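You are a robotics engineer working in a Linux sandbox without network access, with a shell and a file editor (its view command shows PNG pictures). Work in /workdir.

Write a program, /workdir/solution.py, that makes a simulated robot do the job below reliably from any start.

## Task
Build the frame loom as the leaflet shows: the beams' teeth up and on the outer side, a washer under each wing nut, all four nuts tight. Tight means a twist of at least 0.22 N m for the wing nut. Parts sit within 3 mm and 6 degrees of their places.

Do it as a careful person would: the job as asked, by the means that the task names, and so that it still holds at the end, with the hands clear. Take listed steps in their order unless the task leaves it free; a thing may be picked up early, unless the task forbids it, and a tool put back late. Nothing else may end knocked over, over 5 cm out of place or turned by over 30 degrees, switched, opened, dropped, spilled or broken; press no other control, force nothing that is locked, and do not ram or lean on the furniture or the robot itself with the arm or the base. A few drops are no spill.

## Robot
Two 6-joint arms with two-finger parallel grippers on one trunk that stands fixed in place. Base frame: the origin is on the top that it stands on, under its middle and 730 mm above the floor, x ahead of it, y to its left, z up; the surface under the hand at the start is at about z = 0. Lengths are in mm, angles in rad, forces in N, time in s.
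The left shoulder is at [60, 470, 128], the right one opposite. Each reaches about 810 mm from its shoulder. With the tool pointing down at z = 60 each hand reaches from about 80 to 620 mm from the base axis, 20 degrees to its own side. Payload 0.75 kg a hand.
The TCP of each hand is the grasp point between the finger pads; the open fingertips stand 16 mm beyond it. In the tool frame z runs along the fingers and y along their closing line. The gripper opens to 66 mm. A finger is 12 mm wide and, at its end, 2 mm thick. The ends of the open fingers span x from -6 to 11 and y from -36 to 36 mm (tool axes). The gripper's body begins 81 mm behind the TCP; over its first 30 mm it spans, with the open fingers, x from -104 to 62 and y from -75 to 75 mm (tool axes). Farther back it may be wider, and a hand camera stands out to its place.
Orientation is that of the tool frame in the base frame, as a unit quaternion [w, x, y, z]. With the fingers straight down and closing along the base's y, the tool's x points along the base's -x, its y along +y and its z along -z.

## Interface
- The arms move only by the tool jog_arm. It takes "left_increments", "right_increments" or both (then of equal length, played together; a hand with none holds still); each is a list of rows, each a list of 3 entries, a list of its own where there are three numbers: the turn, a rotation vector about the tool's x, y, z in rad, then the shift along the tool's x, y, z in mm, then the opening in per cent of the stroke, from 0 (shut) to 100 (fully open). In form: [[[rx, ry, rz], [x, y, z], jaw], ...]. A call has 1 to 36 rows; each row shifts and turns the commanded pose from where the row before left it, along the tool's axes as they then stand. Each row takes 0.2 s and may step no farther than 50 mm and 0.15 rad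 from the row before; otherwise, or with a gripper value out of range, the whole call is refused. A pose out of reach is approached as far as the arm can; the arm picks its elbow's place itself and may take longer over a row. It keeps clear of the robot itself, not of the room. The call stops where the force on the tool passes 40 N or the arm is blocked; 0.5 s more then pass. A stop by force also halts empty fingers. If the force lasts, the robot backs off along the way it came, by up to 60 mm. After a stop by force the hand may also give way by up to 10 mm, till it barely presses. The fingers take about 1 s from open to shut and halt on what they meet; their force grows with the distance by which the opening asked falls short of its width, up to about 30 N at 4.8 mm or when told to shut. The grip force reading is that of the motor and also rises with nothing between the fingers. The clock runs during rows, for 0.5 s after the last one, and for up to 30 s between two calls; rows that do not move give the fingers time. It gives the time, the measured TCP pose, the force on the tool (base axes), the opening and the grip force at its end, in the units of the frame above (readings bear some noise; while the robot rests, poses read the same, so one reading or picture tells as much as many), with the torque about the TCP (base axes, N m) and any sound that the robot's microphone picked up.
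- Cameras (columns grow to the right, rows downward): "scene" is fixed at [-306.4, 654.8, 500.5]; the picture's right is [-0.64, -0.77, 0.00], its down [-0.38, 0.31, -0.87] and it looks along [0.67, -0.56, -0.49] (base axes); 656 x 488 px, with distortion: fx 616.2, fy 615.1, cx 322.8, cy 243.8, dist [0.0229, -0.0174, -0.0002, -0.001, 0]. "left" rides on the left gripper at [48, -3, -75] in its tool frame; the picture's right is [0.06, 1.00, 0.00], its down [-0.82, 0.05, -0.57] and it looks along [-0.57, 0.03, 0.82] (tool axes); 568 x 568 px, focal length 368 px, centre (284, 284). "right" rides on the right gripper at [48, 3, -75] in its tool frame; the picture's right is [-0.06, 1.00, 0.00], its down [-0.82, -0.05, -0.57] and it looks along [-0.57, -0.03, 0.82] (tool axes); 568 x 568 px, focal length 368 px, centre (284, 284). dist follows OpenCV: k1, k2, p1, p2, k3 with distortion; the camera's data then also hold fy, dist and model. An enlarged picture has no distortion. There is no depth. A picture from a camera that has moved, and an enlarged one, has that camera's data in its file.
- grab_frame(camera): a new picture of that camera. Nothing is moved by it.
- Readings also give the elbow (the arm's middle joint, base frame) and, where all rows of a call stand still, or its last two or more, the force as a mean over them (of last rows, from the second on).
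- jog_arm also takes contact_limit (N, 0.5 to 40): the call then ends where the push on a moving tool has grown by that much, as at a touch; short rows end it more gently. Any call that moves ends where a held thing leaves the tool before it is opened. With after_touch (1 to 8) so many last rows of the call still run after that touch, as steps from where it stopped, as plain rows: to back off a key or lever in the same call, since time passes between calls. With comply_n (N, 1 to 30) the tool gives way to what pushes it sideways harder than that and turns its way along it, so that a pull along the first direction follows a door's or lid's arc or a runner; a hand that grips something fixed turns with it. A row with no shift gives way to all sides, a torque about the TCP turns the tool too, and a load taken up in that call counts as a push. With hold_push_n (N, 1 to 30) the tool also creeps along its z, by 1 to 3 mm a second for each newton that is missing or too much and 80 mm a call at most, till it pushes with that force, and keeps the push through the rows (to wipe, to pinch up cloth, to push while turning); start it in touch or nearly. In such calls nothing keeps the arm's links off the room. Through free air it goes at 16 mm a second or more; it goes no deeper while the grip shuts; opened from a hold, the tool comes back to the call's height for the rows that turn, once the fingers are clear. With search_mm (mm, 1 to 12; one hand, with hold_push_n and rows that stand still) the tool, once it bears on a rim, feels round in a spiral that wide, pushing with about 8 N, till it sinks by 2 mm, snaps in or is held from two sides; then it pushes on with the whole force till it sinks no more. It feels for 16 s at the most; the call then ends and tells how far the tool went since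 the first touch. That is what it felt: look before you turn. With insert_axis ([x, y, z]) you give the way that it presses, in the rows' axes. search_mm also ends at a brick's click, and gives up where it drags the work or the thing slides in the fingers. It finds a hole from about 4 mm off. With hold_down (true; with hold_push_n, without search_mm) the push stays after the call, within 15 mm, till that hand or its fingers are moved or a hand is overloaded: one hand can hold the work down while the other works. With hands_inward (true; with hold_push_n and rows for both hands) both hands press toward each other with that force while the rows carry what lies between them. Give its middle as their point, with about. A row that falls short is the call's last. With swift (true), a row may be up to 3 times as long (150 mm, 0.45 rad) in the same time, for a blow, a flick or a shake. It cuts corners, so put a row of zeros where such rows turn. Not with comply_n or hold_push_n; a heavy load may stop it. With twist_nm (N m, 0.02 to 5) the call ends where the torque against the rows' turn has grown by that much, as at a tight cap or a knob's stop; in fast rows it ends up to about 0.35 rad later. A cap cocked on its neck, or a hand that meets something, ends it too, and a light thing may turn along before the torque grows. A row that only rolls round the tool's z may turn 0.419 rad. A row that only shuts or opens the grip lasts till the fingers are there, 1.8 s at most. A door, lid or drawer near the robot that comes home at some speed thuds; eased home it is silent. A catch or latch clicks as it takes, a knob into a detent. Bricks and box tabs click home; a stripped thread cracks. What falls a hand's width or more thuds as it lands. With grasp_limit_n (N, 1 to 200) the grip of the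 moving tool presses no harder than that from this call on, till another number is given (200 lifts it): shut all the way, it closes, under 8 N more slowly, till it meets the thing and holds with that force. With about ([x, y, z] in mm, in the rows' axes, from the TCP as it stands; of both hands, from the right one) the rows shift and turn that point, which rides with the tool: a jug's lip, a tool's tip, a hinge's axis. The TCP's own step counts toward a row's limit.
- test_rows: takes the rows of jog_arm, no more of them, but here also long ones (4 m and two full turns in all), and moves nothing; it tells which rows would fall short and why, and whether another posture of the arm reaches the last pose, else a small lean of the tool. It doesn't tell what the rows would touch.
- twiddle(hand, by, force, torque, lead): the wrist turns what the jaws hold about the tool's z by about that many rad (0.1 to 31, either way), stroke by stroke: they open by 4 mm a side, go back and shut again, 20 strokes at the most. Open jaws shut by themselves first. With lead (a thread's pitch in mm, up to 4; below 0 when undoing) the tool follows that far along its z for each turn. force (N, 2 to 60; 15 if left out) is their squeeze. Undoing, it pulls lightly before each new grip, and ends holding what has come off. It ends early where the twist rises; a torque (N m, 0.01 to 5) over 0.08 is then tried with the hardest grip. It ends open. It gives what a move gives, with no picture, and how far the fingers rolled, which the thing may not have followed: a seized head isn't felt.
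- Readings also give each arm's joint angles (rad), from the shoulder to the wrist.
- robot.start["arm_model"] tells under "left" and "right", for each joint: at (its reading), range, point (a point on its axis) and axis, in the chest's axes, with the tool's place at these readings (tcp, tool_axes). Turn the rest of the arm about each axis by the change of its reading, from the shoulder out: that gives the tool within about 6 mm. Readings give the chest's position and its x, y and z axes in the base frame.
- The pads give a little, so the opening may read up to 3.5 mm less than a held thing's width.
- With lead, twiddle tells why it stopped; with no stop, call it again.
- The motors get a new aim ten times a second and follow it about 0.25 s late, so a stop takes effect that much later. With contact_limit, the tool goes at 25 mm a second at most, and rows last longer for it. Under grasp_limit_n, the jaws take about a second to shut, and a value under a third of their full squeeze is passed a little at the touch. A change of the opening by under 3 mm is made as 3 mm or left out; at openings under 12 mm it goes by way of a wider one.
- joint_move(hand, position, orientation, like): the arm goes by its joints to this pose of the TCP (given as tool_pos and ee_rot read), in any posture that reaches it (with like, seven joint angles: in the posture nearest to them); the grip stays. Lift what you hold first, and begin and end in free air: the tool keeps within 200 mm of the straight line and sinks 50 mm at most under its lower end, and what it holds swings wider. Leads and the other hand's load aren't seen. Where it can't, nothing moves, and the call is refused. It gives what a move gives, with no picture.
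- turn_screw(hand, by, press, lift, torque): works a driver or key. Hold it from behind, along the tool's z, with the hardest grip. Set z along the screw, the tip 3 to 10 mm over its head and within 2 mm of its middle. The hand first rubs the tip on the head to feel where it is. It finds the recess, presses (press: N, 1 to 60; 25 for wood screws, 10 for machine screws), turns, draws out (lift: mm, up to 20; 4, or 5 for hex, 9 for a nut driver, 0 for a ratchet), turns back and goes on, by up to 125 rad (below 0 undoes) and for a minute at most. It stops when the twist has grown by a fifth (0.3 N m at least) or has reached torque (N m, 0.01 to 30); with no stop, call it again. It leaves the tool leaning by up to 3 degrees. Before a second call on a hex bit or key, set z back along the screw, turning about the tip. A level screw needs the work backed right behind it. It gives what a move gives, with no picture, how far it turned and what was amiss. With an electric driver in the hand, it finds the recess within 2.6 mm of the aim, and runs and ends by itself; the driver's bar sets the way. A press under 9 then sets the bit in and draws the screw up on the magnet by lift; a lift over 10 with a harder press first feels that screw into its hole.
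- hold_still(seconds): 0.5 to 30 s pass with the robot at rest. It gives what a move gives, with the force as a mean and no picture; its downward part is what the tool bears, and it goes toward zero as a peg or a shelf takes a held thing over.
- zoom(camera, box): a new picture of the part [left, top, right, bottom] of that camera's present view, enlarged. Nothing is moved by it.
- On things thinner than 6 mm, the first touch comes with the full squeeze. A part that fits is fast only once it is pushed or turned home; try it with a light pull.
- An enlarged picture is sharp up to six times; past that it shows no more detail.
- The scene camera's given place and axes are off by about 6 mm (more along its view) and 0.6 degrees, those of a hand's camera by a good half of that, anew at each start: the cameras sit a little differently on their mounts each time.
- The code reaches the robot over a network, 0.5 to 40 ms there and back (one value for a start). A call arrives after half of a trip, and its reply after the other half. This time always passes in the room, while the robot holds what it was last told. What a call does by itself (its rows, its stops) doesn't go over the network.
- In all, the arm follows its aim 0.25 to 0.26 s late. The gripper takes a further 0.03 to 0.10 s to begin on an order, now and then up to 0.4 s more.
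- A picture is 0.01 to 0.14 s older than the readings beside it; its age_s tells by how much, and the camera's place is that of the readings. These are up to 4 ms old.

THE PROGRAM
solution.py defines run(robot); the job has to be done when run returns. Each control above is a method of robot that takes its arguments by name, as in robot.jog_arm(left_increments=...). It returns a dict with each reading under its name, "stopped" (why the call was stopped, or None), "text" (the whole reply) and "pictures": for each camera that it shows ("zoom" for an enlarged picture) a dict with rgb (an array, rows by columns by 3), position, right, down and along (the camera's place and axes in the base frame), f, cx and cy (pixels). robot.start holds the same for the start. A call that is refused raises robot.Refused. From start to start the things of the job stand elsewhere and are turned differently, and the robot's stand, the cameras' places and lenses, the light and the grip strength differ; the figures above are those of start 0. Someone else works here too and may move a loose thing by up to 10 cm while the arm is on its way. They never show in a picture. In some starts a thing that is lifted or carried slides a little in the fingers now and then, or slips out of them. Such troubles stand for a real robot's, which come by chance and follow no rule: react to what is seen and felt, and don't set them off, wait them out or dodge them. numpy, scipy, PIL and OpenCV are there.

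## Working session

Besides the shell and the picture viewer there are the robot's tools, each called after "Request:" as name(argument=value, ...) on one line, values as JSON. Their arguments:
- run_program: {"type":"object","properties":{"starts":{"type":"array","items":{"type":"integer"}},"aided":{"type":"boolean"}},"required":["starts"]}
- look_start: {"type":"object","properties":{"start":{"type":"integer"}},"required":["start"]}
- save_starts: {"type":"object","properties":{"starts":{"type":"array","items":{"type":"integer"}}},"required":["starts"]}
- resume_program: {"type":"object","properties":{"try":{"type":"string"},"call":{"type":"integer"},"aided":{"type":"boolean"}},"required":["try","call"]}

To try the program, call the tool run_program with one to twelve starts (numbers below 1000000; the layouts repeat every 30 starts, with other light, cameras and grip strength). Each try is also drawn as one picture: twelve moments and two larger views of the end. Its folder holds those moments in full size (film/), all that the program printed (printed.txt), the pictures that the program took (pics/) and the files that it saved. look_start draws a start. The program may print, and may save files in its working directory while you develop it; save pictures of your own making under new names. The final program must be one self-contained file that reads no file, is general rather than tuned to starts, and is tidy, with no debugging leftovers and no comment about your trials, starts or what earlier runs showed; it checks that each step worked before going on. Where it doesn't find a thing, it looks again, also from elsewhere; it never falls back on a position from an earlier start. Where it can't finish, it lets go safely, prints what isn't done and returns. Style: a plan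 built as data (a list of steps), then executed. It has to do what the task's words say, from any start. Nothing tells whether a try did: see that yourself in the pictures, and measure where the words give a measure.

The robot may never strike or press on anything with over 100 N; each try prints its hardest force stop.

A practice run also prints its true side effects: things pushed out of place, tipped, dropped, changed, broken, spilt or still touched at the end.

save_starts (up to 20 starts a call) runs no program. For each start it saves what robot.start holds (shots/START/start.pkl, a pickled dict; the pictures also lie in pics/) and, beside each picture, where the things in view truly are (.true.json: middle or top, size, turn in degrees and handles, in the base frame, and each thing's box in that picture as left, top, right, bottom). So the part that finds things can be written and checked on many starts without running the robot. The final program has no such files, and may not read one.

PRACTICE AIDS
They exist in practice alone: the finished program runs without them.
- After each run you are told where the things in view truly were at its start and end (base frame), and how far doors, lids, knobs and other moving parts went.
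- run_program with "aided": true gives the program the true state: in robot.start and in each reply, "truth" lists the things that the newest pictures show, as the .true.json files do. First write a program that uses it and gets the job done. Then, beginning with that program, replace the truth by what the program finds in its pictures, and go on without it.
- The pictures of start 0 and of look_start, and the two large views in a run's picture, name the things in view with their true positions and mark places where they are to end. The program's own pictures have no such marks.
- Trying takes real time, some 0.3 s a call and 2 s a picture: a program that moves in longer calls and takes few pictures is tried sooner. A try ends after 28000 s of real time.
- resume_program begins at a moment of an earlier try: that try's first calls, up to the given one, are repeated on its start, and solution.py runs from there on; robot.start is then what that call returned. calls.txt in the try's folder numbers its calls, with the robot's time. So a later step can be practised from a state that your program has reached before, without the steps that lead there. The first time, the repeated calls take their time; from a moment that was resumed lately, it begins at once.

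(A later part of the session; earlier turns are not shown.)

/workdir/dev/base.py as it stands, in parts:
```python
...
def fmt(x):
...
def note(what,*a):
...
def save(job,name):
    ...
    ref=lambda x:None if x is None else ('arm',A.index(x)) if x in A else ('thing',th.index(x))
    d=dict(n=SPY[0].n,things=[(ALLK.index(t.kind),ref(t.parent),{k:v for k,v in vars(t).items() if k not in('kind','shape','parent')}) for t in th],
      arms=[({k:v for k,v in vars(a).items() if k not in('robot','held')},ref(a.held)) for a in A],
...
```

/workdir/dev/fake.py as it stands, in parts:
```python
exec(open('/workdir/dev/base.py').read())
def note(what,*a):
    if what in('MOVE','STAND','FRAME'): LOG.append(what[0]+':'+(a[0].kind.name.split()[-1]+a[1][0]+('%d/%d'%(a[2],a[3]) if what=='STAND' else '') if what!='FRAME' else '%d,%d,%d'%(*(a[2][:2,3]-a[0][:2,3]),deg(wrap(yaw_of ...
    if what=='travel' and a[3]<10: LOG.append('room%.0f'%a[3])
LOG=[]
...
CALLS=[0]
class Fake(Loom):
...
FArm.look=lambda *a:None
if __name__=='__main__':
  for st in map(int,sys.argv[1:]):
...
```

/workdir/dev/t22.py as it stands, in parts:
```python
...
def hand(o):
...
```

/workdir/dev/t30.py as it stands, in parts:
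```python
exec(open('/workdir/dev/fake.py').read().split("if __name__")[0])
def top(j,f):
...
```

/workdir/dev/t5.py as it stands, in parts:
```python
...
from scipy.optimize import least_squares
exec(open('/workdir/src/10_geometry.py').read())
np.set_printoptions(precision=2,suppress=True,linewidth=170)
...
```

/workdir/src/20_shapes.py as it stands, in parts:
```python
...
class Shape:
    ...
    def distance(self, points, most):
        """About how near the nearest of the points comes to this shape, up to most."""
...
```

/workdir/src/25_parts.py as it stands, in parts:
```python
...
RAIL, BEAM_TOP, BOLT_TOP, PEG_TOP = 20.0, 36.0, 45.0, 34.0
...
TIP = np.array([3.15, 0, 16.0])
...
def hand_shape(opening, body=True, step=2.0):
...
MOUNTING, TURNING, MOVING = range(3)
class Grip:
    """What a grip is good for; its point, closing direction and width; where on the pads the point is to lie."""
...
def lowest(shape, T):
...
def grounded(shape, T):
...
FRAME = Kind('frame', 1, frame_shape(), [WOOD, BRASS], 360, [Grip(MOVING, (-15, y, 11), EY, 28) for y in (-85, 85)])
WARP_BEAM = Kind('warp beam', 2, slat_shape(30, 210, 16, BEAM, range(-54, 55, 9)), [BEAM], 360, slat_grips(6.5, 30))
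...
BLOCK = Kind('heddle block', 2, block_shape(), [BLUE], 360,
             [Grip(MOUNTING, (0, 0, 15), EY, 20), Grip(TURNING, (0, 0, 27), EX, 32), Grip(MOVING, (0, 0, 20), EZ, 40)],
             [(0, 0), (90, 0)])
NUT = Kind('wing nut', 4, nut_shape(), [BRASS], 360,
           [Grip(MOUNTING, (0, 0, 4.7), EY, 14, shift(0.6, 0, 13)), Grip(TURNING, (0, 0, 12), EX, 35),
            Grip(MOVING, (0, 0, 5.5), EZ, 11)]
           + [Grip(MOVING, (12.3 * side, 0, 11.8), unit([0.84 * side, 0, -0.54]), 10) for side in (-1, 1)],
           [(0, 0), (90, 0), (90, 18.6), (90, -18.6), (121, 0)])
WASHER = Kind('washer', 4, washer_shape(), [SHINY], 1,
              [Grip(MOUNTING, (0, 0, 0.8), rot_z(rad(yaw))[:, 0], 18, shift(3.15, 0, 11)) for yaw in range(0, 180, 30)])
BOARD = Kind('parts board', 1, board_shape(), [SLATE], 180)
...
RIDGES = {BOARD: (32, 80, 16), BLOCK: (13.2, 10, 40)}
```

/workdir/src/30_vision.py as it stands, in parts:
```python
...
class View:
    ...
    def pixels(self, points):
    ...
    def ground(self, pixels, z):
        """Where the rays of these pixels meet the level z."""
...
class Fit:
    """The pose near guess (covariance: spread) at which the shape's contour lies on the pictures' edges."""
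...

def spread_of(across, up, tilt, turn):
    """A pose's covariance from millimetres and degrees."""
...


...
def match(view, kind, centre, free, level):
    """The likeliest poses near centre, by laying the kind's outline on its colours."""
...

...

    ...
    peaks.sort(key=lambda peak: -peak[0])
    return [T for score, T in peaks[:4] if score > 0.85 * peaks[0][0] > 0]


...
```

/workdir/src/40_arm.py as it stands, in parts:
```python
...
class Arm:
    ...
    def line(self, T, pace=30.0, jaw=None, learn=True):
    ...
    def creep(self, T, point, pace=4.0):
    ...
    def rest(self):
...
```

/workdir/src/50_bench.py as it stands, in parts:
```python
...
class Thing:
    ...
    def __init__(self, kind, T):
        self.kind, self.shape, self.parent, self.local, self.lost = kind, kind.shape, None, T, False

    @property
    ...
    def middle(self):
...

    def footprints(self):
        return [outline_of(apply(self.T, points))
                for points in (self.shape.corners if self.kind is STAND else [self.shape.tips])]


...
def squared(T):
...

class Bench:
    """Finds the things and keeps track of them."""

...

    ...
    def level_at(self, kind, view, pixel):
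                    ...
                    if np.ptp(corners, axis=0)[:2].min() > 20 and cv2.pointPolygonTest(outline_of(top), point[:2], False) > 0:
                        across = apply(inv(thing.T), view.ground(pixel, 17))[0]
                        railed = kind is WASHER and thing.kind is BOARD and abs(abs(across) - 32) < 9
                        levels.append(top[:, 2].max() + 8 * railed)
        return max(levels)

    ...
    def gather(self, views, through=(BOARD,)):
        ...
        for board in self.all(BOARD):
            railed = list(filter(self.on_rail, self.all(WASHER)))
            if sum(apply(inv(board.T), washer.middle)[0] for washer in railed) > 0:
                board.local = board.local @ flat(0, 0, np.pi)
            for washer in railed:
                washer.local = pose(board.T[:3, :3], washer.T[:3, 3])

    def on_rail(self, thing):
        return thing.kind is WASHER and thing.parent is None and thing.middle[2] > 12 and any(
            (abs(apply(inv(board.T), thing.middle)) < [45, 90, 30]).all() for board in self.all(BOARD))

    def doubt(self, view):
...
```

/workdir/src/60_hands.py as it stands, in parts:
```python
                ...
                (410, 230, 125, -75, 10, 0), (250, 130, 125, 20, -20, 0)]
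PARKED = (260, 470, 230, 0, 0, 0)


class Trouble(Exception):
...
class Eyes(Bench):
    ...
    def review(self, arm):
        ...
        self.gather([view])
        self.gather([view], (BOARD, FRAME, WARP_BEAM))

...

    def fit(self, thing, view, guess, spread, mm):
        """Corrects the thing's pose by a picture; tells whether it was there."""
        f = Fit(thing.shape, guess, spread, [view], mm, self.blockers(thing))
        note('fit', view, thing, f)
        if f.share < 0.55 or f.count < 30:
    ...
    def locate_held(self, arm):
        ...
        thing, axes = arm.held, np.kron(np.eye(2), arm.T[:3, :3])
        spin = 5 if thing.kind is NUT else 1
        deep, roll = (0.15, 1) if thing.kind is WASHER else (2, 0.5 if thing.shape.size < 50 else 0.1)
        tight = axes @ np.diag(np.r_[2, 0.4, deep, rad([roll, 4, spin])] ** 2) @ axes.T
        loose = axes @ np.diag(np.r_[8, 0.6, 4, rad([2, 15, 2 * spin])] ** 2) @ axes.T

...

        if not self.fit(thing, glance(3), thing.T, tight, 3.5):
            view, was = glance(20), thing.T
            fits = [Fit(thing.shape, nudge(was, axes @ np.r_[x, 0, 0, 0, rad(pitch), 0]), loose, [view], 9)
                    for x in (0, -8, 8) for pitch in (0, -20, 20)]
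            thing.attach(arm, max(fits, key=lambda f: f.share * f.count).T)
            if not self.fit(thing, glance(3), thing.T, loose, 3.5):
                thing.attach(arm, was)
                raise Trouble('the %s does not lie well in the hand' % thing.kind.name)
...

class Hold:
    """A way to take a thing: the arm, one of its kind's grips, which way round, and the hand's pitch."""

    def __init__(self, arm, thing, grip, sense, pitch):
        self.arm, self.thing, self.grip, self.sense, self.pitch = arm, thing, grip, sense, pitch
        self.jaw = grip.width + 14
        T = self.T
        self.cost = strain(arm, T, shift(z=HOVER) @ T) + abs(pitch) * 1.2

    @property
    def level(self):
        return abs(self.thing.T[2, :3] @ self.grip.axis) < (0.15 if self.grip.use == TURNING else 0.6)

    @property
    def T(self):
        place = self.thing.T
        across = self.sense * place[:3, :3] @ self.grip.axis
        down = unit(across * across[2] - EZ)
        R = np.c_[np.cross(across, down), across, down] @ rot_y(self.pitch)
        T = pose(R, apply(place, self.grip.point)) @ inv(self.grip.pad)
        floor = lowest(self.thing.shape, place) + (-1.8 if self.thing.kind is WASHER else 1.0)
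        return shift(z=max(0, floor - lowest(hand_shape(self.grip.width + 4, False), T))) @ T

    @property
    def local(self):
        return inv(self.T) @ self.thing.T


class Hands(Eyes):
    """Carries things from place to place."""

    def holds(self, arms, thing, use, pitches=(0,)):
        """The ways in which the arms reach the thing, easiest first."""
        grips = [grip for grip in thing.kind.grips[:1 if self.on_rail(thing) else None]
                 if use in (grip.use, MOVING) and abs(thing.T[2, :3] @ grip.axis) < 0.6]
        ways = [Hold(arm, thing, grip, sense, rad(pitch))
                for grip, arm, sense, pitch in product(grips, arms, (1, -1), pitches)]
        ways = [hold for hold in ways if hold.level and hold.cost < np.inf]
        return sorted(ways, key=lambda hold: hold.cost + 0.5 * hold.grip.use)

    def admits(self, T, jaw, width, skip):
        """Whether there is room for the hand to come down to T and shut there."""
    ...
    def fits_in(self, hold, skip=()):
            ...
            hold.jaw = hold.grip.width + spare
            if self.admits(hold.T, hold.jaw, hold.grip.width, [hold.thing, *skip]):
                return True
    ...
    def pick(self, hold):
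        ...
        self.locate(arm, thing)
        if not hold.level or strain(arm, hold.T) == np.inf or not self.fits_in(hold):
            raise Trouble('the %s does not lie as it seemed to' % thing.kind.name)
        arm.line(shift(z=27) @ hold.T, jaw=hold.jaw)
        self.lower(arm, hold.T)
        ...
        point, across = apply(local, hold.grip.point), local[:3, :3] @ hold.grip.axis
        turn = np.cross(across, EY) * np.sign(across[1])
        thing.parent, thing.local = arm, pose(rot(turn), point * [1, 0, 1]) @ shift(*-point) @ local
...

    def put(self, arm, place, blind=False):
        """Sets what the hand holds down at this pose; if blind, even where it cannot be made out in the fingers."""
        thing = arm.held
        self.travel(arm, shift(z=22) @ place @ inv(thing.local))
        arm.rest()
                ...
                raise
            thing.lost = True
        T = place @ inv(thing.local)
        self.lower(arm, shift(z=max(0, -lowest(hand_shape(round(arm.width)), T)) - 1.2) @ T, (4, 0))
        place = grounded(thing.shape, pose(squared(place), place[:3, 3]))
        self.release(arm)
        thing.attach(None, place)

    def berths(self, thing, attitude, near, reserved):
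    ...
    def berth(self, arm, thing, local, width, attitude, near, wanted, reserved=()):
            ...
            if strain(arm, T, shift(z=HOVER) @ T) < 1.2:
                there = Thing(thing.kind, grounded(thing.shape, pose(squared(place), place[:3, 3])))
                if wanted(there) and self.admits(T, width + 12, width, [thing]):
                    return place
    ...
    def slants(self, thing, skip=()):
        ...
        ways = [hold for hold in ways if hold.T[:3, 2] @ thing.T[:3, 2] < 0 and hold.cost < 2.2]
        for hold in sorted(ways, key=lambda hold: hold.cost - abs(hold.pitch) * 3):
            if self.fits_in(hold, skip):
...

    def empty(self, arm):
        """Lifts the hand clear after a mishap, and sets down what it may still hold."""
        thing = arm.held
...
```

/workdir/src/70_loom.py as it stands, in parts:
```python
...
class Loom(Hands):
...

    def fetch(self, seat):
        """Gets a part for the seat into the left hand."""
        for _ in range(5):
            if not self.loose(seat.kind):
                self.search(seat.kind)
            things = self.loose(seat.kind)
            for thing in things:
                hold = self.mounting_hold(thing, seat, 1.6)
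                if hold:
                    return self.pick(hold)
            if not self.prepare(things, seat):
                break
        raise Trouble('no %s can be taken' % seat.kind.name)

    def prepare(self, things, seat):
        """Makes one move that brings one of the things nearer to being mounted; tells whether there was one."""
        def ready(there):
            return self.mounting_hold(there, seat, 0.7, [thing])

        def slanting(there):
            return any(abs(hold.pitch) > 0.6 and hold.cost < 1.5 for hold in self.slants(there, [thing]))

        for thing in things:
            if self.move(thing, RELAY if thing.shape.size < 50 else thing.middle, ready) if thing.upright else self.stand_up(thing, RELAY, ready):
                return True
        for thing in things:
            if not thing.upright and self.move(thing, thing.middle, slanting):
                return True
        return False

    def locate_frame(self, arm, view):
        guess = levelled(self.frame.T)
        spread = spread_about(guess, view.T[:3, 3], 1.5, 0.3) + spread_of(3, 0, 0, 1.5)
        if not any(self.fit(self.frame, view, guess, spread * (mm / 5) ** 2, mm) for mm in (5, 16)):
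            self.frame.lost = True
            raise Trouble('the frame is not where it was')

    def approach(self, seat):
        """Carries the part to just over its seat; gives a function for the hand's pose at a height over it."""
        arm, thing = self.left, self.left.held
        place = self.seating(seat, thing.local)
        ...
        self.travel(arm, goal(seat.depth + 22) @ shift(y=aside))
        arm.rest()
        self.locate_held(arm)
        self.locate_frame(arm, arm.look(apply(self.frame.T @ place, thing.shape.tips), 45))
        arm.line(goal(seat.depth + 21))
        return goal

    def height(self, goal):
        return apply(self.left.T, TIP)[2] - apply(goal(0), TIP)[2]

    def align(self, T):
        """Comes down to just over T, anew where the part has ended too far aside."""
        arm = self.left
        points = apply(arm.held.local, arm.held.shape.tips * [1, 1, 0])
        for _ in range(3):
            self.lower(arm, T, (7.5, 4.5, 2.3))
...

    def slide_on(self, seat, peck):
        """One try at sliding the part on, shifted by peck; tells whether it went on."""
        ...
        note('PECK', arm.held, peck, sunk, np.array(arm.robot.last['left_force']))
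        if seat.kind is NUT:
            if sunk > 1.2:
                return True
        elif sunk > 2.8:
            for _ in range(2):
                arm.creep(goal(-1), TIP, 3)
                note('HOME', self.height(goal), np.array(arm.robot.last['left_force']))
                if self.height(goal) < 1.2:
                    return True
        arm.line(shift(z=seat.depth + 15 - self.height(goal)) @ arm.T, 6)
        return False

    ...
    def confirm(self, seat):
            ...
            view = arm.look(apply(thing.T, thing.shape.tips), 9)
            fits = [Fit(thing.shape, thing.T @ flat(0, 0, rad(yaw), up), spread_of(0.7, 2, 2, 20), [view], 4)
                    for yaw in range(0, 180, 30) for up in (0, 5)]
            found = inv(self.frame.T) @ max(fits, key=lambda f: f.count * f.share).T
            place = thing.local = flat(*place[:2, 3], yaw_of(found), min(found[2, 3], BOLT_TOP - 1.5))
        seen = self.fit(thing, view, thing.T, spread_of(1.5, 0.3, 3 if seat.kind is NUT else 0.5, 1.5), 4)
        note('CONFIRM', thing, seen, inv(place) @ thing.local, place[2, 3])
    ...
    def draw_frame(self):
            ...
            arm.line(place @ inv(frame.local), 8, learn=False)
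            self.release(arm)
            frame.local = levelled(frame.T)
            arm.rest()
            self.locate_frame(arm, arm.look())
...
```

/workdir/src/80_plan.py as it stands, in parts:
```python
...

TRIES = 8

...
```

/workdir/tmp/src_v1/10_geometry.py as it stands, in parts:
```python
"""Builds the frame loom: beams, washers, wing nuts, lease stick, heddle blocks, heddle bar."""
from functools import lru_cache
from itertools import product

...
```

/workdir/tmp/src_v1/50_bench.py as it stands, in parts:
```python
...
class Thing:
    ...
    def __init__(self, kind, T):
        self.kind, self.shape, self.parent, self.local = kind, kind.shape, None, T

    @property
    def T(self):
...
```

View /workdir/tmp/a.jpg

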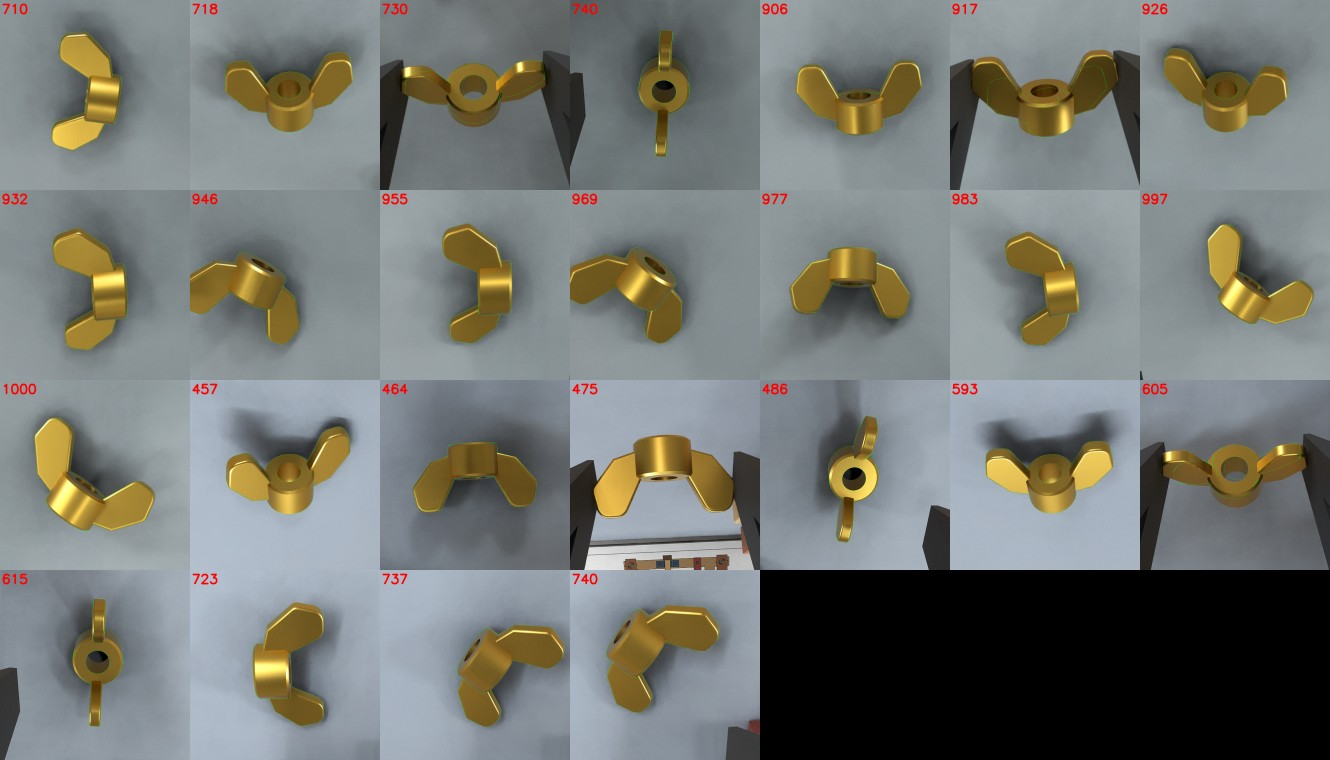

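```bash
cd /workdir && cp -r src tmp/src_before_perch && python3 - <<'E'
def sub(p,pairs):
    s=open(p).read()
    for a,b in pairs:
        assert s.count(a)==1,(p,a,s.count(a))
        s=s.replace(a,b)
    open(p,'w').write(s)
sub('src/25_parts.py',[("Grip(MOVING, (12.3 * side, 0, 11.8)","Grip(MOVING, (13 * side, 0, 13)")])
sub('src/30_vision.py',[("peaks[:4] if","peaks[:3 + len(kind.rests)] if")])
sub('src/50_bench.py',[
("""        self.kind, self.shape, self.parent, self.local, self.lost = kind, kind.shape, None, T, False
""","""        self.kind, self.shape, self.parent, self.local = kind, kind.shape, None, T
        self.lost, self.tried = False, Counter()
"""),
("""                        across = apply(inv(thing.T), view.ground(pixel, 17))[0]
                        railed = kind is WASHER and thing.kind is BOARD and abs(abs(across) - 32) < 9
                        levels.append(top[:, 2].max() + 8 * railed)
""","""                        levels.append(top[:, 2].max())
            if kind is WASHER and thing.known and thing.kind in RIDGES:
                height = RIDGES[thing.kind][2]
                levels += [height] * thing.bears(view.ground(pixel, height + 1))
"""),
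("""    def footprints(self):
""","""    def bears(self, point):
        \"\"\"Whether the point lies on one of the thing's ridges.\"\"\"
        (x, y, z), (out, half, height) = apply(inv(self.T), point), RIDGES[self.kind]
        return bool(self.upright and abs(abs(x) - out) < 9 and abs(y) < half + 5 and abs(z - height - 1) < 4)

    def footprints(self):
"""),
("""            railed = list(filter(self.on_rail, self.all(WASHER)))
            if sum(apply(inv(board.T), washer.middle)[0] for washer in railed) > 0:
                board.local = board.local @ flat(0, 0, np.pi)
            for washer in railed:
                washer.local = pose(board.T[:3, :3], washer.T[:3, 3])

    def on_rail(self, thing):
        return thing.kind is WASHER and thing.parent is None and thing.middle[2] > 12 and any(
            (abs(apply(inv(board.T), thing.middle)) < [45, 90, 30]).all() for board in self.all(BOARD))
""","""            if sum(apply(inv(board.T), washer.middle)[0] for washer in self.all(WASHER) if self.perch(washer) is board) > 0:
                board.local = board.local @ flat(0, 0, np.pi)

    def perch(self, thing):
        \"\"\"The thing on whose ridge this one lies, if it is a washer.\"\"\"
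        if thing.kind is WASHER and thing.parent is None:
            return next((base for base in self.things if base.kind in RIDGES and base.bears(thing.middle)), None)
        return None
"""),
])
sub('src/10_geometry.py',[("from functools","from collections import Counter\nfrom functools")])
sub('src/60_hands.py',[
("self.gather([view], (BOARD, FRAME, WARP_BEAM))","self.gather([view], BEARERS)"),
("PARKED = (260, 470, 230, 0, 0, 0)\n","PARKED = (260, 470, 230, 0, 0, 0)\nBEARERS = BOARD, FRAME, WARP_BEAM, BLOCK\n"),
("""    def fit(self, thing, view, guess, spread, mm):
        \"\"\"Corrects the thing's pose by a picture; tells whether it was there.\"\"\"
        f = Fit(thing.shape, guess, spread, [view], mm, self.blockers(thing))
""","""    def fit(self, thing, view, guesses, spread, mm):
        \"\"\"Corrects the thing's pose by a picture; tells whether it was there.\"\"\"
        f = best_fit(thing.shape, guesses, spread, view, mm, self.blockers(thing))
"""),
("""        arm.rest()
        for look in range(2):
            spread = spread_of(4, 0.15 if thing.kind is WASHER else 1, 4 if thing.kind is NUT else 0.3, 5)
            if self.fit(thing, arm.look(apply(thing.T, thing.shape.tips), 6), thing.T, spread, 6):
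                if thing.upright and thing.T[2, 2] > np.cos(rad(8)):
                    thing.local = pose(squared(thing.T), thing.T[:3, 3])
                return
            thing.lost, was = True, thing.T
            if not look:
                self.review(arm)
            if thing.lost or norm(gap(was, thing.T) / [15, 15, 15, 0.6, 0.6, 9]) > 1:
                break
        raise Trouble('the %s is not where it was' % thing.kind.name)
""","""        kind, was = thing.kind, thing.T
        spread = {WASHER: spread_of(4, 0.3, 0.3, 0.01), NUT: spread_of(4, 1, 4, 5)}.get(kind, spread_of(4, 1, 0.3, 5))
        arm.rest()
        view, guesses = arm.look(apply(was, thing.shape.tips), 10), [was]
        if kind is NUT:
            level = self.level_at(kind, view, view.pixels(thing.middle)[0])
            guesses += match(view, kind, thing.middle, self.unexplained(view, thing, BEARERS), level)
        if not self.fit(thing, view, guesses, spread, 5):
            thing.lost = True
            self.review(arm)
            raise Trouble('the %s is not where it was' % kind.name)
        if kind is NUT and thing.T[:3, 0] @ was[:3, 0] < 0:
            thing.local = thing.local @ flat(0, 0, np.pi)
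        if thing.T[2, 2] > np.cos(rad(8)):
            thing.local = pose(squared(thing.T), thing.T[:3, 3])
        if norm(gap(was, thing.T) / [20, 20, 20, 0.45, 0.45, 0.45]) > 1:
            raise Trouble('the %s does not lie as it seemed to' % kind.name)
"""),
("""        spin = 5 if thing.kind is NUT else 1
        deep, roll = (0.15, 1) if thing.kind is WASHER else (2, 0.5 if thing.shape.size < 50 else 0.1)
""","""        deep, roll, spin = {WASHER: (0.7, 1, 0.01), NUT: (2, 3, 5), BLOCK: (2, 0.5, 1)}.get(thing.kind, (2, 0.1, 1))
"""),
("np.r_[8, 0.6, 4, rad([2, 15, 2 * spin])]","np.r_[8, 0.6, 4, rad([2 + roll, 15, 2 * spin])]"),
("""        if not self.fit(thing, glance(3), thing.T, tight, 3.5):
            view, was = glance(20), thing.T
            fits = [Fit(thing.shape, nudge(was, axes @ np.r_[x, 0, 0, 0, rad(pitch), 0]), loose, [view], 9)
                    for x in (0, -8, 8) for pitch in (0, -20, 20)]
            thing.attach(arm, max(fits, key=lambda f: f.share * f.count).T)
            if not self.fit(thing, glance(3), thing.T, loose, 3.5):
""","""        if not self.fit(thing, glance(3), [thing.T], tight, 3.5):
            view, was = glance(20), thing.T
            slid = [nudge(was, axes @ np.r_[x, 0, 0, 0, rad(pitch), 0]) for x in (0, -8, 8) for pitch in (0, -20, 20)]
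            thing.attach(arm, best_fit(thing.shape, slid, loose, view, 9).T)
            if not self.fit(thing, glance(3), [thing.T], loose, 3.5):
"""),
])
s=open('src/60_hands.py').read()
a=s.index("class Hold:");b=s.index("    def admits(")
s=s[:a]+'''class Hold:
    """A way to take a thing: the arm, one of its kind's grips, which way round, and the hand's pitch."""

    def __init__(self, arm, thing, grip, sense, pitch, perched=False):
        self.arm, self.thing, self.grip, self.sense, self.pitch, self.perched = arm, thing, grip, sense, pitch, perched
        self.key, self.jaw = (arm, grip, sense, np.sign(pitch)), grip.width + 14
        T = self.T
        self.cost = strain(arm, T, shift(z=HOVER) @ T) + abs(pitch) * 1.2
        self.rank = self.cost + 0.5 * grip.use + thing.tried[self.key]

    @property
    def press(self):
        """How much deeper than usual the fingers go, to be sure of an edge that lies on the ground."""
        if self.thing.kind is WASHER:
            return 0 if self.perched else 3.6
        return 7 * abs(self.thing.T[2, :3] @ self.grip.axis) * (self.thing.kind is NUT)

    @property
    def T(self):
        place = self.thing.T
        across = unit(self.sense * place[:3, :3] @ self.grip.axis * [1, 1, self.thing.kind is not NUT])
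        down = unit(across * across[2] - EZ)
        R = np.c_[np.cross(across, down), across, down] @ rot_y(self.pitch)
        T = pose(R, apply(place, self.grip.point)) @ inv(self.grip.pad)
        floor = lowest(self.thing.shape, place) + (-5 if self.perched else 1)
        return shift(z=max(0, floor - lowest(hand_shape(self.grip.width + 4, False), T)) - self.press) @ T

    @property
    def local(self):
        return inv(self.T) @ self.thing.T


class Hands(Eyes):
    """Carries things from place to place."""

    def holds(self, arms, thing, use, pitches=(0,)):
        """The ways in which the arms reach the thing; the easy ones, and those not yet tried, first."""
        grips = [grip for grip in thing.kind.grips if use in (grip.use, MOVING) and abs(thing.T[2, :3] @ grip.axis) < 0.6]
        base = self.perch(thing)
        if base:
            thing.local, grips = pose(base.T[:3, :3], thing.T[:3, 3]), grips[:1]
        ways = [Hold(arm, thing, grip, sense, rad(pitch), bool(base))
                for grip, arm, sense, pitch in product(grips, arms, (1, -1), pitches)]
        return sorted((hold for hold in ways if hold.cost < np.inf), key=lambda hold: hold.rank)

'''+s[b:]
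open('src/60_hands.py','w').write(s)
sub('src/60_hands.py',[
("if self.admits(hold.T, hold.jaw,","if self.admits(shift(z=hold.press) @ hold.T, hold.jaw,"),
("""        if not hold.level or strain(arm, hold.T) == np.inf or not self.fits_in(hold):
            raise Trouble('the %s does not lie as it seemed to' % thing.kind.name)
""","""        thing.tried[hold.key] += 1
        if strain(arm, hold.T) == np.inf or not self.fits_in(hold):
            raise Trouble('there is no room to take the %s' % thing.kind.name)
"""),
("turn = np.cross(across, EY) * np.sign(across[1])","turn = np.cross(across, EY) * np.sign(across[1]) * (thing.kind is not NUT)"),
("""    def put(self, arm, place, blind=False):
        \"\"\"Sets what the hand holds down at this pose; if blind, even where it cannot be made out in the fingers.\"\"\"
        thing = arm.held
""","""    def put(self, arm, place, base=None, blind=False):
        \"\"\"Sets what the hand holds down at this pose, on the table or on base; if blind, even unseen.\"\"\"
        thing = arm.held
"""),
("""            thing.lost = True
        T = place @ inv(thing.local)
""","""            thing.lost = True
        if base:
            on_base = inv(base.T) @ place
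            self.locate(arm, base)
            place = base.T @ on_base
        T = place @ inv(thing.local)
"""),
("""        place = grounded(thing.shape, pose(squared(place), place[:3, 3]))
        self.release(arm)
        thing.attach(None, place)
""","""        self.release(arm)
        thing.attach(None, place if base else settled(thing.shape, place))
"""),
("there = Thing(thing.kind, grounded(thing.shape, pose(squared(place), place[:3, 3])))\n                if wanted(there) and","if wanted(Thing(thing.kind, settled(thing.shape, place))) and"),
("key=lambda hold: hold.cost - abs(hold.pitch) * 3","key=lambda hold: hold.rank - abs(hold.pitch) * 3"),
])
sub('src/50_bench.py',[("""class Bench:
""","""def settled(shape, T):
    return grounded(shape, pose(squared(T), T[:3, 3]))


class Bench:
""")])
sub('src/30_vision.py',[("""def spread_of(across""","""def best_fit(shape, guesses, spread, view, mm, blockers=()):
    return max((Fit(shape, T, spread, [view], mm, blockers) for T in guesses), key=lambda f: f.share * f.count)


def spread_of(across""")])
s=open('src/70_loom.py').read()
a=s.index("    def fetch(");b=s.index("    def locate_frame(")
s=s[:a]+'''    def fetch(self, seat):
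        """Gets a part for the seat into the left hand."""
        def ready(there, thing):
            return self.mounting_hold(there, seat, 0.7, [thing])

        for _ in range(6):
            if not self.loose(seat.kind):
                self.search(seat.kind)
            things = self.loose(seat.kind)
            for thing in things:
                hold = self.mounting_hold(thing, seat, 1.6)
                if hold:
                    return self.pick(hold)
            if not (seat.kind is WASHER and self.pass_washer(things, ready) or self.prepare(things, ready)):
                self.inspect(things)
                break
        raise Trouble('no %s can be taken' % seat.kind.name)

    def prepare(self, things, wanted):
        """Makes one move that brings one of the things nearer to standing where it is wanted, if there is one."""
        def slanting(there):
            return any(abs(hold.pitch) > 0.6 and hold.cost < 1.5 for hold in self.slants(there, [thing]))

        for thing in things:
            way, near = self.move if thing.upright else self.stand_up, RELAY if thing.shape.size < 50 else thing.middle
            if way(thing, near, lambda there: wanted(there, thing)):
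                return True
        for thing in things:
            if not thing.upright and self.move(thing, thing.middle, slanting):
                return True
        return False

    def pass_washer(self, washers, ready):
        """Lays a washer on a heddle block's prong, where the left hand gets a deep grip on it; or sets a block for that."""
        holds = [hold for washer in washers for hold in self.holds([self.right], washer, MOVING, (0, -20, 20, -36, 36))]
        holds = list(islice(filter(self.fits_in, sorted(holds, key=lambda hold: hold.rank)), 4))
        out, _, height = RIDGES[BLOCK]

        def way(block, stand_in=None):
            self.things.append(block)
            try:
                for hold, x, turn in product(holds, (out, -out), (0, np.pi)):
                    place = block.T @ flat(x, 0, turn - np.arctan2(*hold.grip.axis[1::-1]), height)
                    T = place @ inv(hold.local)
                    if (strain(self.right, T, shift(z=HOVER) @ T) < 1.2 and ready(Thing(WASHER, place), stand_in)
                            and self.admits(T, 30, 18, [hold.thing, stand_in])):
                        return hold, place
                return None
            finally:
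                self.things.pop()

        blocks = [block for block in self.loose(BLOCK) if block not in map(self.perch, washers)]
        for block in blocks:
            found = block.upright and way(block)
            if found:
                self.pick(found[0])
                self.put(self.right, found[1], block)
                return True
        return bool(holds) and self.prepare(blocks, way)

'''+s[b:]
open('src/70_loom.py','w').write(s)
sub('src/10_geometry.py',[("import product","import islice, product")])
sub('src/60_hands.py',[("""    def fit(self, thing, view""","""    def inspect(self, things):
        \"\"\"Looks at each of the things anew, from near by.\"\"\"
        for thing in things:
            arm, T = self.lookouts(thing.middle)[thing.tried[None] % 3]
            thing.tried[None] += 1
            self.travel(arm, T, STROKE)
            self.locate(arm, thing)

    def fit(self, thing, view""")])
sub('src/70_loom.py',[
("self.fit(self.frame, view, guess, spread","self.fit(self.frame, view, [guess], spread"),
("seen = self.fit(thing, view, thing.T, spread_of(1.5, 0.3, 3 if seat.kind is NUT else 0.5, 1.5), 4)",
 "spread = spread_of(1.5, 0.3, 3 if seat.kind is NUT else 0.5, 0.01 if seat.kind is WASHER else 1.5)\n        seen = self.fit(thing, view, [thing.T], spread, 4)"),
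("""            fits = [Fit(thing.shape, thing.T @ flat(0, 0, rad(yaw), up), spread_of(0.7, 2, 2, 20), [view], 4)
                    for yaw in range(0, 180, 30) for up in (0, 5)]
            found = inv(self.frame.T) @ max(fits, key=lambda f: f.count * f.share).T
""","""            guesses = [thing.T @ flat(0, 0, rad(yaw), up) for yaw in range(0, 180, 30) for up in (0, 5)]
            found = inv(self.frame.T) @ best_fit(thing.shape, guesses, spread_of(0.7, 2, 2, 20), view, 4).T
"""),
("""        if seat.kind is NUT:
            if sunk > 1.2:
                return True
        elif sunk > 2.8:
            for _ in range(2):
                arm.creep(goal(-1), TIP, 3)
                note('HOME', self.height(goal), np.array(arm.robot.last['left_force']))
                if self.height(goal) < 1.2:
                    return True
""","""        if seat.kind is NUT:
            if self.centred(seat):
                return True
        elif sunk > 2.8:
            home = max(0, lowest(arm.held.shape, goal(0) @ arm.held.local) - lowest(hand_shape(STROKE), goal(0)))
            for _ in range(2):
                arm.creep(goal(home - 1), TIP, 3)
                note('HOME', home, self.height(goal), np.array(arm.robot.last['left_force']))
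                if self.height(goal) < home + 1.2:
                    return True
"""),
("""    def slide_on(self""","""    def centred(self, seat):
        \"\"\"Whether the nut in the hand is seen to sit on its bolt's end.\"\"\"
        arm, nut = self.left, self.left.held
        arm.rest()
        self.locate_held(arm)
        self.locate_frame(arm, arm.look(apply(nut.T, nut.shape.tips), 45))
        off = apply(inv(self.frame.T), nut.T[:3, 3]) - [*seat.poses[0][:2, 3], BOLT_TOP]
        note('CENTRED', off)
        return norm(off[:2]) < 0.9 and off[2] < 0.2

    def slide_on(self"""),
])
sub('src/80_plan.py',[("TRIES = 8","TRIES = 12")])
E
sed -i 's/^ALLK=/ALLK=/' dev/base.py && python3 - <<'E'
p='/workdir/dev/base.py';s=open(p).read()
s=s.replace("if k not in('kind','shape','parent')}","if k not in('kind','shape','parent','tried')}")
open(p,'w').write(s)
p='/workdir/dev/fake.py';s=open(p).read()
a=s.index("if __name__")
s=s[:a]+'''Fake.centred=lambda *a:True
Fake.confirm=lambda s,seat:setattr(seat.part,'local',min(seat.poses,key=lambda p:norm(gap(p,seat.part.local)[3:])))
Fake.tighten=Fake.mount
_put=Loom.put
def put(s,arm,place,base=None,**o):
    if base: LOG.append('p')
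    _put(s,arm,place,base,**o)
Fake.put=put
if __name__=='__main__':
  for st in map(int,sys.argv[1:]):
    LOG.clear();CALLS[0]=0;j=Fake(st);t=time.time()
    for name,f,a in plan(j):
        if a and not j.loose(a[0].kind): continue
        try: f(*a)
        except (Trouble,Stopped) as e: LOG.append('TROUBLE '+name+' '+str(e));break
    print(st,'%.0fs'%(time.time()-t),CALLS[0],' '.join(LOG).replace('M:washerr','w'),flush=True)
'''
open(p,'w').write(s)
E
(python3 dev/fake.py 0 1 2 3 4 5 6 7 8 9 10 11 12 13 14 > /tmp/f1.txt 2>&1 & python3 dev/fake.py 15 16 17 18 19 20 21 22 23 24 25 26 27 28 29 > /tmp/f2.txt 2>&1; wait; cat /tmp/f1.txt /tmp/f2.txt | sed 's/S:nut/S/g' | cut -c1-250)
```

```text
0 4s 484 F:-50,130,0 M:beaml F:-50,130,0 p p p p Sl-29/24 Sr36/17 Sr-36/17 Sr36/17 M:blockr
1 4s 450 F:-50,80,0 M:blockl F:-50,80,0 M:beaml p p p p Sl-36/17 Sr-29/24 Sr-36/17
2 6s 546 F:-80,100,0 M:blockl F:-80,100,0 M:stickl F:-80,100,0 M:blockl p p p p Sr-36/17 Sr29/24 Sr36/17 M:nutr Sr-36/17 M:blockr
3 4s 489 F:-70,40,-12 M:blockl F:-70,40,-12 M:stickl F:-70,40,-12 p p p p Sr36/17 Sr36/17 Sr-36/17 Sr-29/24
4 5s 521 F:-60,50,-12 M:stickl F:-60,50,-12 M:blockr p p p p Sr29/24 Sr36/17 Sr-36/17 M:nutl Sl-36/17 M:blockr
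5 5s 541 F:-50,80,0 M:beaml F:-50,80,0 M:blockr p p p p Sl-36/17 Sr36/17 M:nutl Sr-36/17 M:nutr Sr-36/17 M:blockr
6 5s 497 F:-70,30,24 M:blockr p p p p Sl-36/17 Sr36/18 Sr36/17 Sr36/17 M:blockr
7 4s 486 F:-60,80,0 M:beaml F:-60,80,0 p p p p Sl-36/17 Sr-36/17 Sr-29/25 M:nutr Sr-36/17
8 4s 487 F:-60,100,0 M:blockr p p p p Sr-36/17 Sr-36/17 M:nutr Sr36/17 M:stickl M:blockr
9 5s 481 F:-70,100,0 M:beaml F:-70,100,0 M:stickl F:-70,100,0 M:nutl F:-70,100,0 p p p p Sl36/17 Sr-36/17 M:nutr Sr-36/17
10 4s 465 F:-70,80,-12 M:stickl F:-70,80,-12 M:nutl F:-70,80,-12 p p p p Sr-29/25 Sr-36/17 M:nutl Sl36/18
11 4s 491 F:-70,80,-12 M:blockr p p p p Sr-29/24 Sr36/17 Sr-29/24 Sr29/24 M:blockr
12 1s 189 F:-70,70,-12 M:stickl F:-70,70,-12 p p p TROUBLE washer 4 no washer can be taken
13 4s 541 F:-70,90,-12 M:stickl F:-70,90,-12 M:blockr p p p p Sr-36/17 Sr-36/17 M:nutl Sr-36/17 M:nutr Sr-36/17 M:blockr
14 4s 482 F:-60,0,-12 M:blockl F:-60,0,-12 p p p Sr36/17 Sr-36/17 Sr36/17 M:nutl Sl-36/17 M:blockl
15 4s 384 F:-10,10,12 M:blockr p p p p Sr36/18 M:nutr Sr-36/17 M:nutr Sr36/17 TROUBLE wing nut 4 no wing nut can be taken
16 4s 386 F:-60,0,12 M:stickl F:-60,0,12 p p p p Sr-36/17 M:nutr Sr36/18 M:nutr Sr-36/17 TROUBLE wing nut 4 no wing nut can be taken
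17 6s 504 F:-130,20,24 M:blockl F:-130,20,24 M:stickl F:-130,20,24 p p p p Sl-36/17 Sr36/17 Sr36/17 M:nutr Sr36/17
18 5s 489 F:-50,120,0 M:beaml F:-50,120,0 M:blockl F:-50,120,0 p p p p Sl-29/25 Sr-29/24 Sr-29/24 Sr-29/24
19 5s 558 F:-70,70,-12 M:beaml F:-70,70,-12 M:blockr p p p p Sr-36/17 M:nutr Sr-36/17 M:nutr Sr36/18 M:nutr Sr36/17 M:blockr
20 4s 487 F:-50,110,0 M:stickl F:-50,110,0 p p p p Sr-36/17 Sr36/17 Sr-29/25 Sr-36/17 M:blockl
21 4s 507 F:-80,80,-12 M:stickl F:-80,80,-12 M:beaml M:blockr p p p p Sl-29/24 Sr-36/17 M:nutr Sr-36/17 M:blockr
22 5s 522 F:-60,100,-12 M:nutl F:-60,100,-12 p p p p Sl-36/17 Sr-36/18 Sr36/17 M:nutr Sr-36/18 M:blockl M:blockr
23 5s 541 F:-40,30,0 M:blockr p p p p Sr-29/24 M:nutl Sl-36/17 M:nutr Sr36/17 M:nutr Sr-36/17 M:blockr
24 5s 546 F:-70,90,-12 M:nutl F:-70,90,-12 M:blockr p p p p Sr-36/18 Sr36/17 Sr-36/17 M:nutr Sl-29/25 M:stickl M:blockr
25 5s 562 F:-90,110,-12 M:blockl F:-90,110,-12 M:nutl F:-90,110,-12 M:blockl p p p p Sr29/24 Sr36/17 Sr36/17 M:nutr Sr-36/17 M:stickl M:blockr
26 4s 504 F:-70,70,-12 M:nutl F:-70,70,-12 p p p p Sl36/17 Sr-36/17 Sr29/24 M:nutr Sr29/24 M:blockr
27 4s 490 F:-60,110,0 M:beaml F:-60,110,0 p p p p Sr-29/24 Sl-36/17 Sr-36/17 Sr36/17 M:blockr
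28 4s 502 F:-80,80,-12 M:stickl F:-80,80,-12 p p p p Sl-29/25 Sr36/18 Sr-36/17 M:nutr Sr36/17 M:blockr
29 5s 569 F:-50,110,0 M:barl F:-50,110,0 M:stickl F:-50,110,0 M:nutl F:-50,110,0 p p p p Sr-36/17 Sl-29/24 Sr36/17 M:nutr Sr36/17 M:blockl M:blockr
```

```bash
cd /workdir && cat > dev/t35.py <<'E'
exec(open('/workdir/dev/fake.py').read().split("if __name__")[0])
for st in map(int,sys.argv[1:]):
    j=Fake(st)
    for name,f,a in plan(j):
        if a and not j.loose(a[0].kind): continue
        try: f(*a)
        except (Trouble,Stopped) as e:
            print(st,name,e)
            for t in j.loose(a[0].kind):
                print(fmt(t.T),t.middle,'perch',j.perch(t) and j.perch(t).kind.name,[(u.kind.name,u.middle.round(),round(deg(yaw_of(u.T))),round(u.shape.distance(apply(inv(u.T)@t.T,t.shape.skin),30),1)) for u in j.things if u is not t and u.shape.distance(apply(inv(u.T)@t.T,t.shape.skin),30)<30])
                for h in j.holds(j.arms,t,MOVING,(0,-20,20,-36,36))[:14]: print('  ',h.arm.side,t.kind.grips.index(h.grip),h.sense,round(deg(h.pitch)),round(h.cost,2),j.fits_in(h))
            print([(b.middle.round(),round(deg(yaw_of(b.T)))) for b in j.all(BLOCK)])
            break
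E
python3 dev/t35.py 12 15 16
```

```text
12 washer 4 no washer can be taken
(490.0 -112.0 16.0|0.0 0.0 -88.0) [ 490.  -112.    16.8] perch parts board [('parts board', array([ 425., -146.,    8.]), -88, np.float64(0.0)), ('leaflet', array([566., 112., 133.]), 0, np.float64(5.4))]
   right 0 -1 -20 0.56 False
   right 0 1 20 0.64 False
   right 0 -1 -36 1.12 False
   right 0 1 36 1.14 False
   right 0 -1 0 1.29 False
   right 0 1 0 1.35 False
[(array([153.,  -4.,  20.]), 31), (array([ 235., -208.,   20.]), 98)]
15 wing nut 4 no wing nut can be taken
(472.0 -127.4 7.0|71.1 -66.3 -66.3) [ 463. -128.    7.] perch None [('parts board', array([ 369., -107.,    8.]), -82, np.float64(-2.5))]
   right 1 -1 0 0.03 False
   right 1 1 0 0.3 False
   right 4 -1 0 0.0 False
   right 2 -1 0 0.06 False
   right 1 -1 -20 0.58 False
   right 1 1 20 0.63 False
   right 3 -1 0 0.13 False
   right 2 1 0 0.17 False
   right 3 1 0 0.2 False
   right 4 -1 -20 0.5 False
   right 2 1 -20 0.6 False
   right 2 -1 20 0.6 False
   right 3 1 -20 0.61 False
   right 3 -1 20 0.61 False
[(array([ 402., -230.,   20.]), -152), (array([222., -42.,  20.]), 166)]
16 wing nut 4 no wing nut can be taken
(315.3 -59.0 7.0|90.0 -1.6 -1.6) [315. -68.   7.] perch None [('parts board', array([ 376., -147.,    8.]), -98, np.float64(-2.5))]
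   right 1 -1 0 0.0 False
   right 1 1 0 0.4 False
   right 2 1 0 0.0 False
   right 2 -1 0 0.0 False
   right 3 1 0 0.0 False
   right 4 1 0 0.0 False
   right 4 -1 0 0.0 False
   right 1 -1 -20 0.6 False
   left 1 1 -20 0.71 False
   right 1 1 20 0.71 False
   right 1 -1 20 0.77 False
   left 1 -1 20 0.87 False
   right 2 -1 20 0.56 False
   right 4 -1 20 0.57 False
[(array([239., -37.,  20.]), -13), (array([87., 57., 20.]), -19)]
```

```bash
cd /workdir && python3 - <<'E'
def sub(p,pairs):
    s=open(p).read()
    for a,b in pairs:
        assert s.count(a)==1,(p,a,s.count(a))
        s=s.replace(a,b)
    open(p,'w').write(s)
sub('src/60_hands.py',[("""    def empty(self, arm):
""",'''    def ways_out(self, thing):
        """Shifts by which the thing slides freely to where it can be taken, short ones first, and where it ends."""
        def room(step, up):
            return self.clearance(thing.shape, shift(*step + up * EZ) @ thing.T, [thing], 2)

        least = room(np.zeros(3), 2) - 0.7
        for far, angle in product((20, 35, 50, 70), range(0, 360, 30)):
            step = far * rot_z(rad(angle + 13 * thing.tried[None]))[:, 0]
            if all(room(step * part, 2) > least for part in np.linspace(0, 1, far // 4)):
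                there = Thing(thing.kind, shift(*step) @ thing.T)
                if room(step, -2) > 0:
                    there.local = settled(thing.shape, there.T)
                if any(self.fits_in(hold, [thing]) for hold in self.holds(self.arms, there, MOVING) if hold.cost < 1.5):
                    yield step, there.T

    def drag(self, thing):
        """Draws a small thing out of a tight place, with shut fingers on top of it; tells whether there was a way."""
        def touch(R, aside):
            T = pose(R, apply(thing.T, thing.kind.grips[0].point) + aside + 20 * EZ) @ shift(*-TIP)
            while thing.shape.distance(apply(inv(thing.T) @ T, tips), 1) > 0.2 and apply(T, TIP)[2] > 0:
                T = shift(z=-0.3) @ T
            return T

        tips = np.array([(x, y, 16) for x in np.linspace(-1.9, 8.2, 7) for y in (-3, 3)])
        for step, end in islice(self.ways_out(thing), 8):
            for pitch, aside, arm, yaw in product((0, -20, 20), (0, 4.5), self.arms, range(0, 360, 30)):
                R = pointing((0, 0, 0), heading(arm, thing.middle) + rad(yaw), rad(pitch))[:3, :3]
                if strain(arm, *(pose(R, thing.middle + s) for s in (0, step, HOVER * EZ))) < 1.2:
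                    T = touch(R, aside * unit(step))
                    if all(self.admits(shift(*step * part) @ T, 5, 5, [thing]) for part in (0, 0.3, 0.6, 1)):
                        note('DRAG', thing, arm.side, thing.middle, step)
                        self.travel(arm, shift(z=HOVER) @ T, 50)
                        self.locate(arm, thing)
                        T = shift(z=-2.5) @ touch(R, aside * unit(step))
                        arm.grip(5)
                        self.lower(arm, T)
                        arm.line(shift(*step) @ T, 4, learn=False)
                        arm.line(shift(z=HOVER) @ arm.T, 20)
                        thing.local = end
                        return True
        return False

    def empty(self, arm):
''')])
sub('src/70_loom.py',[("""            if not thing.upright and self.move(thing, thing.middle, slanting):
                return True
        return False
""","""            if not thing.upright and self.move(thing, thing.middle, slanting):
                return True
        return any(self.drag(thing) for thing in things if thing.kind in (NUT, WASHER) and not self.perch(thing))
""")])
E
sed -i "s/if what in('MOVE','STAND','FRAME')/if what in('MOVE','STAND','FRAME','DRAG')/" dev/fake.py; python3 dev/fake.py 15 16 | cut -c1-250; cp dev/full.py solution.py
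```

```text
15 4s 537 F:-10,10,12 M:blockr p p p p S:nutr36/18 M:nutr S:nutr-36/17 M:nutr S:nutr36/17 D:nutr S:nutr-29/24 M:blockr
16 5s 537 F:-60,0,12 M:stickl F:-60,0,12 p p p p S:nutr-36/17 M:nutr S:nutr36/18 M:nutr S:nutr-36/17 D:nutr S:nutr-29/24 M:blockl
```

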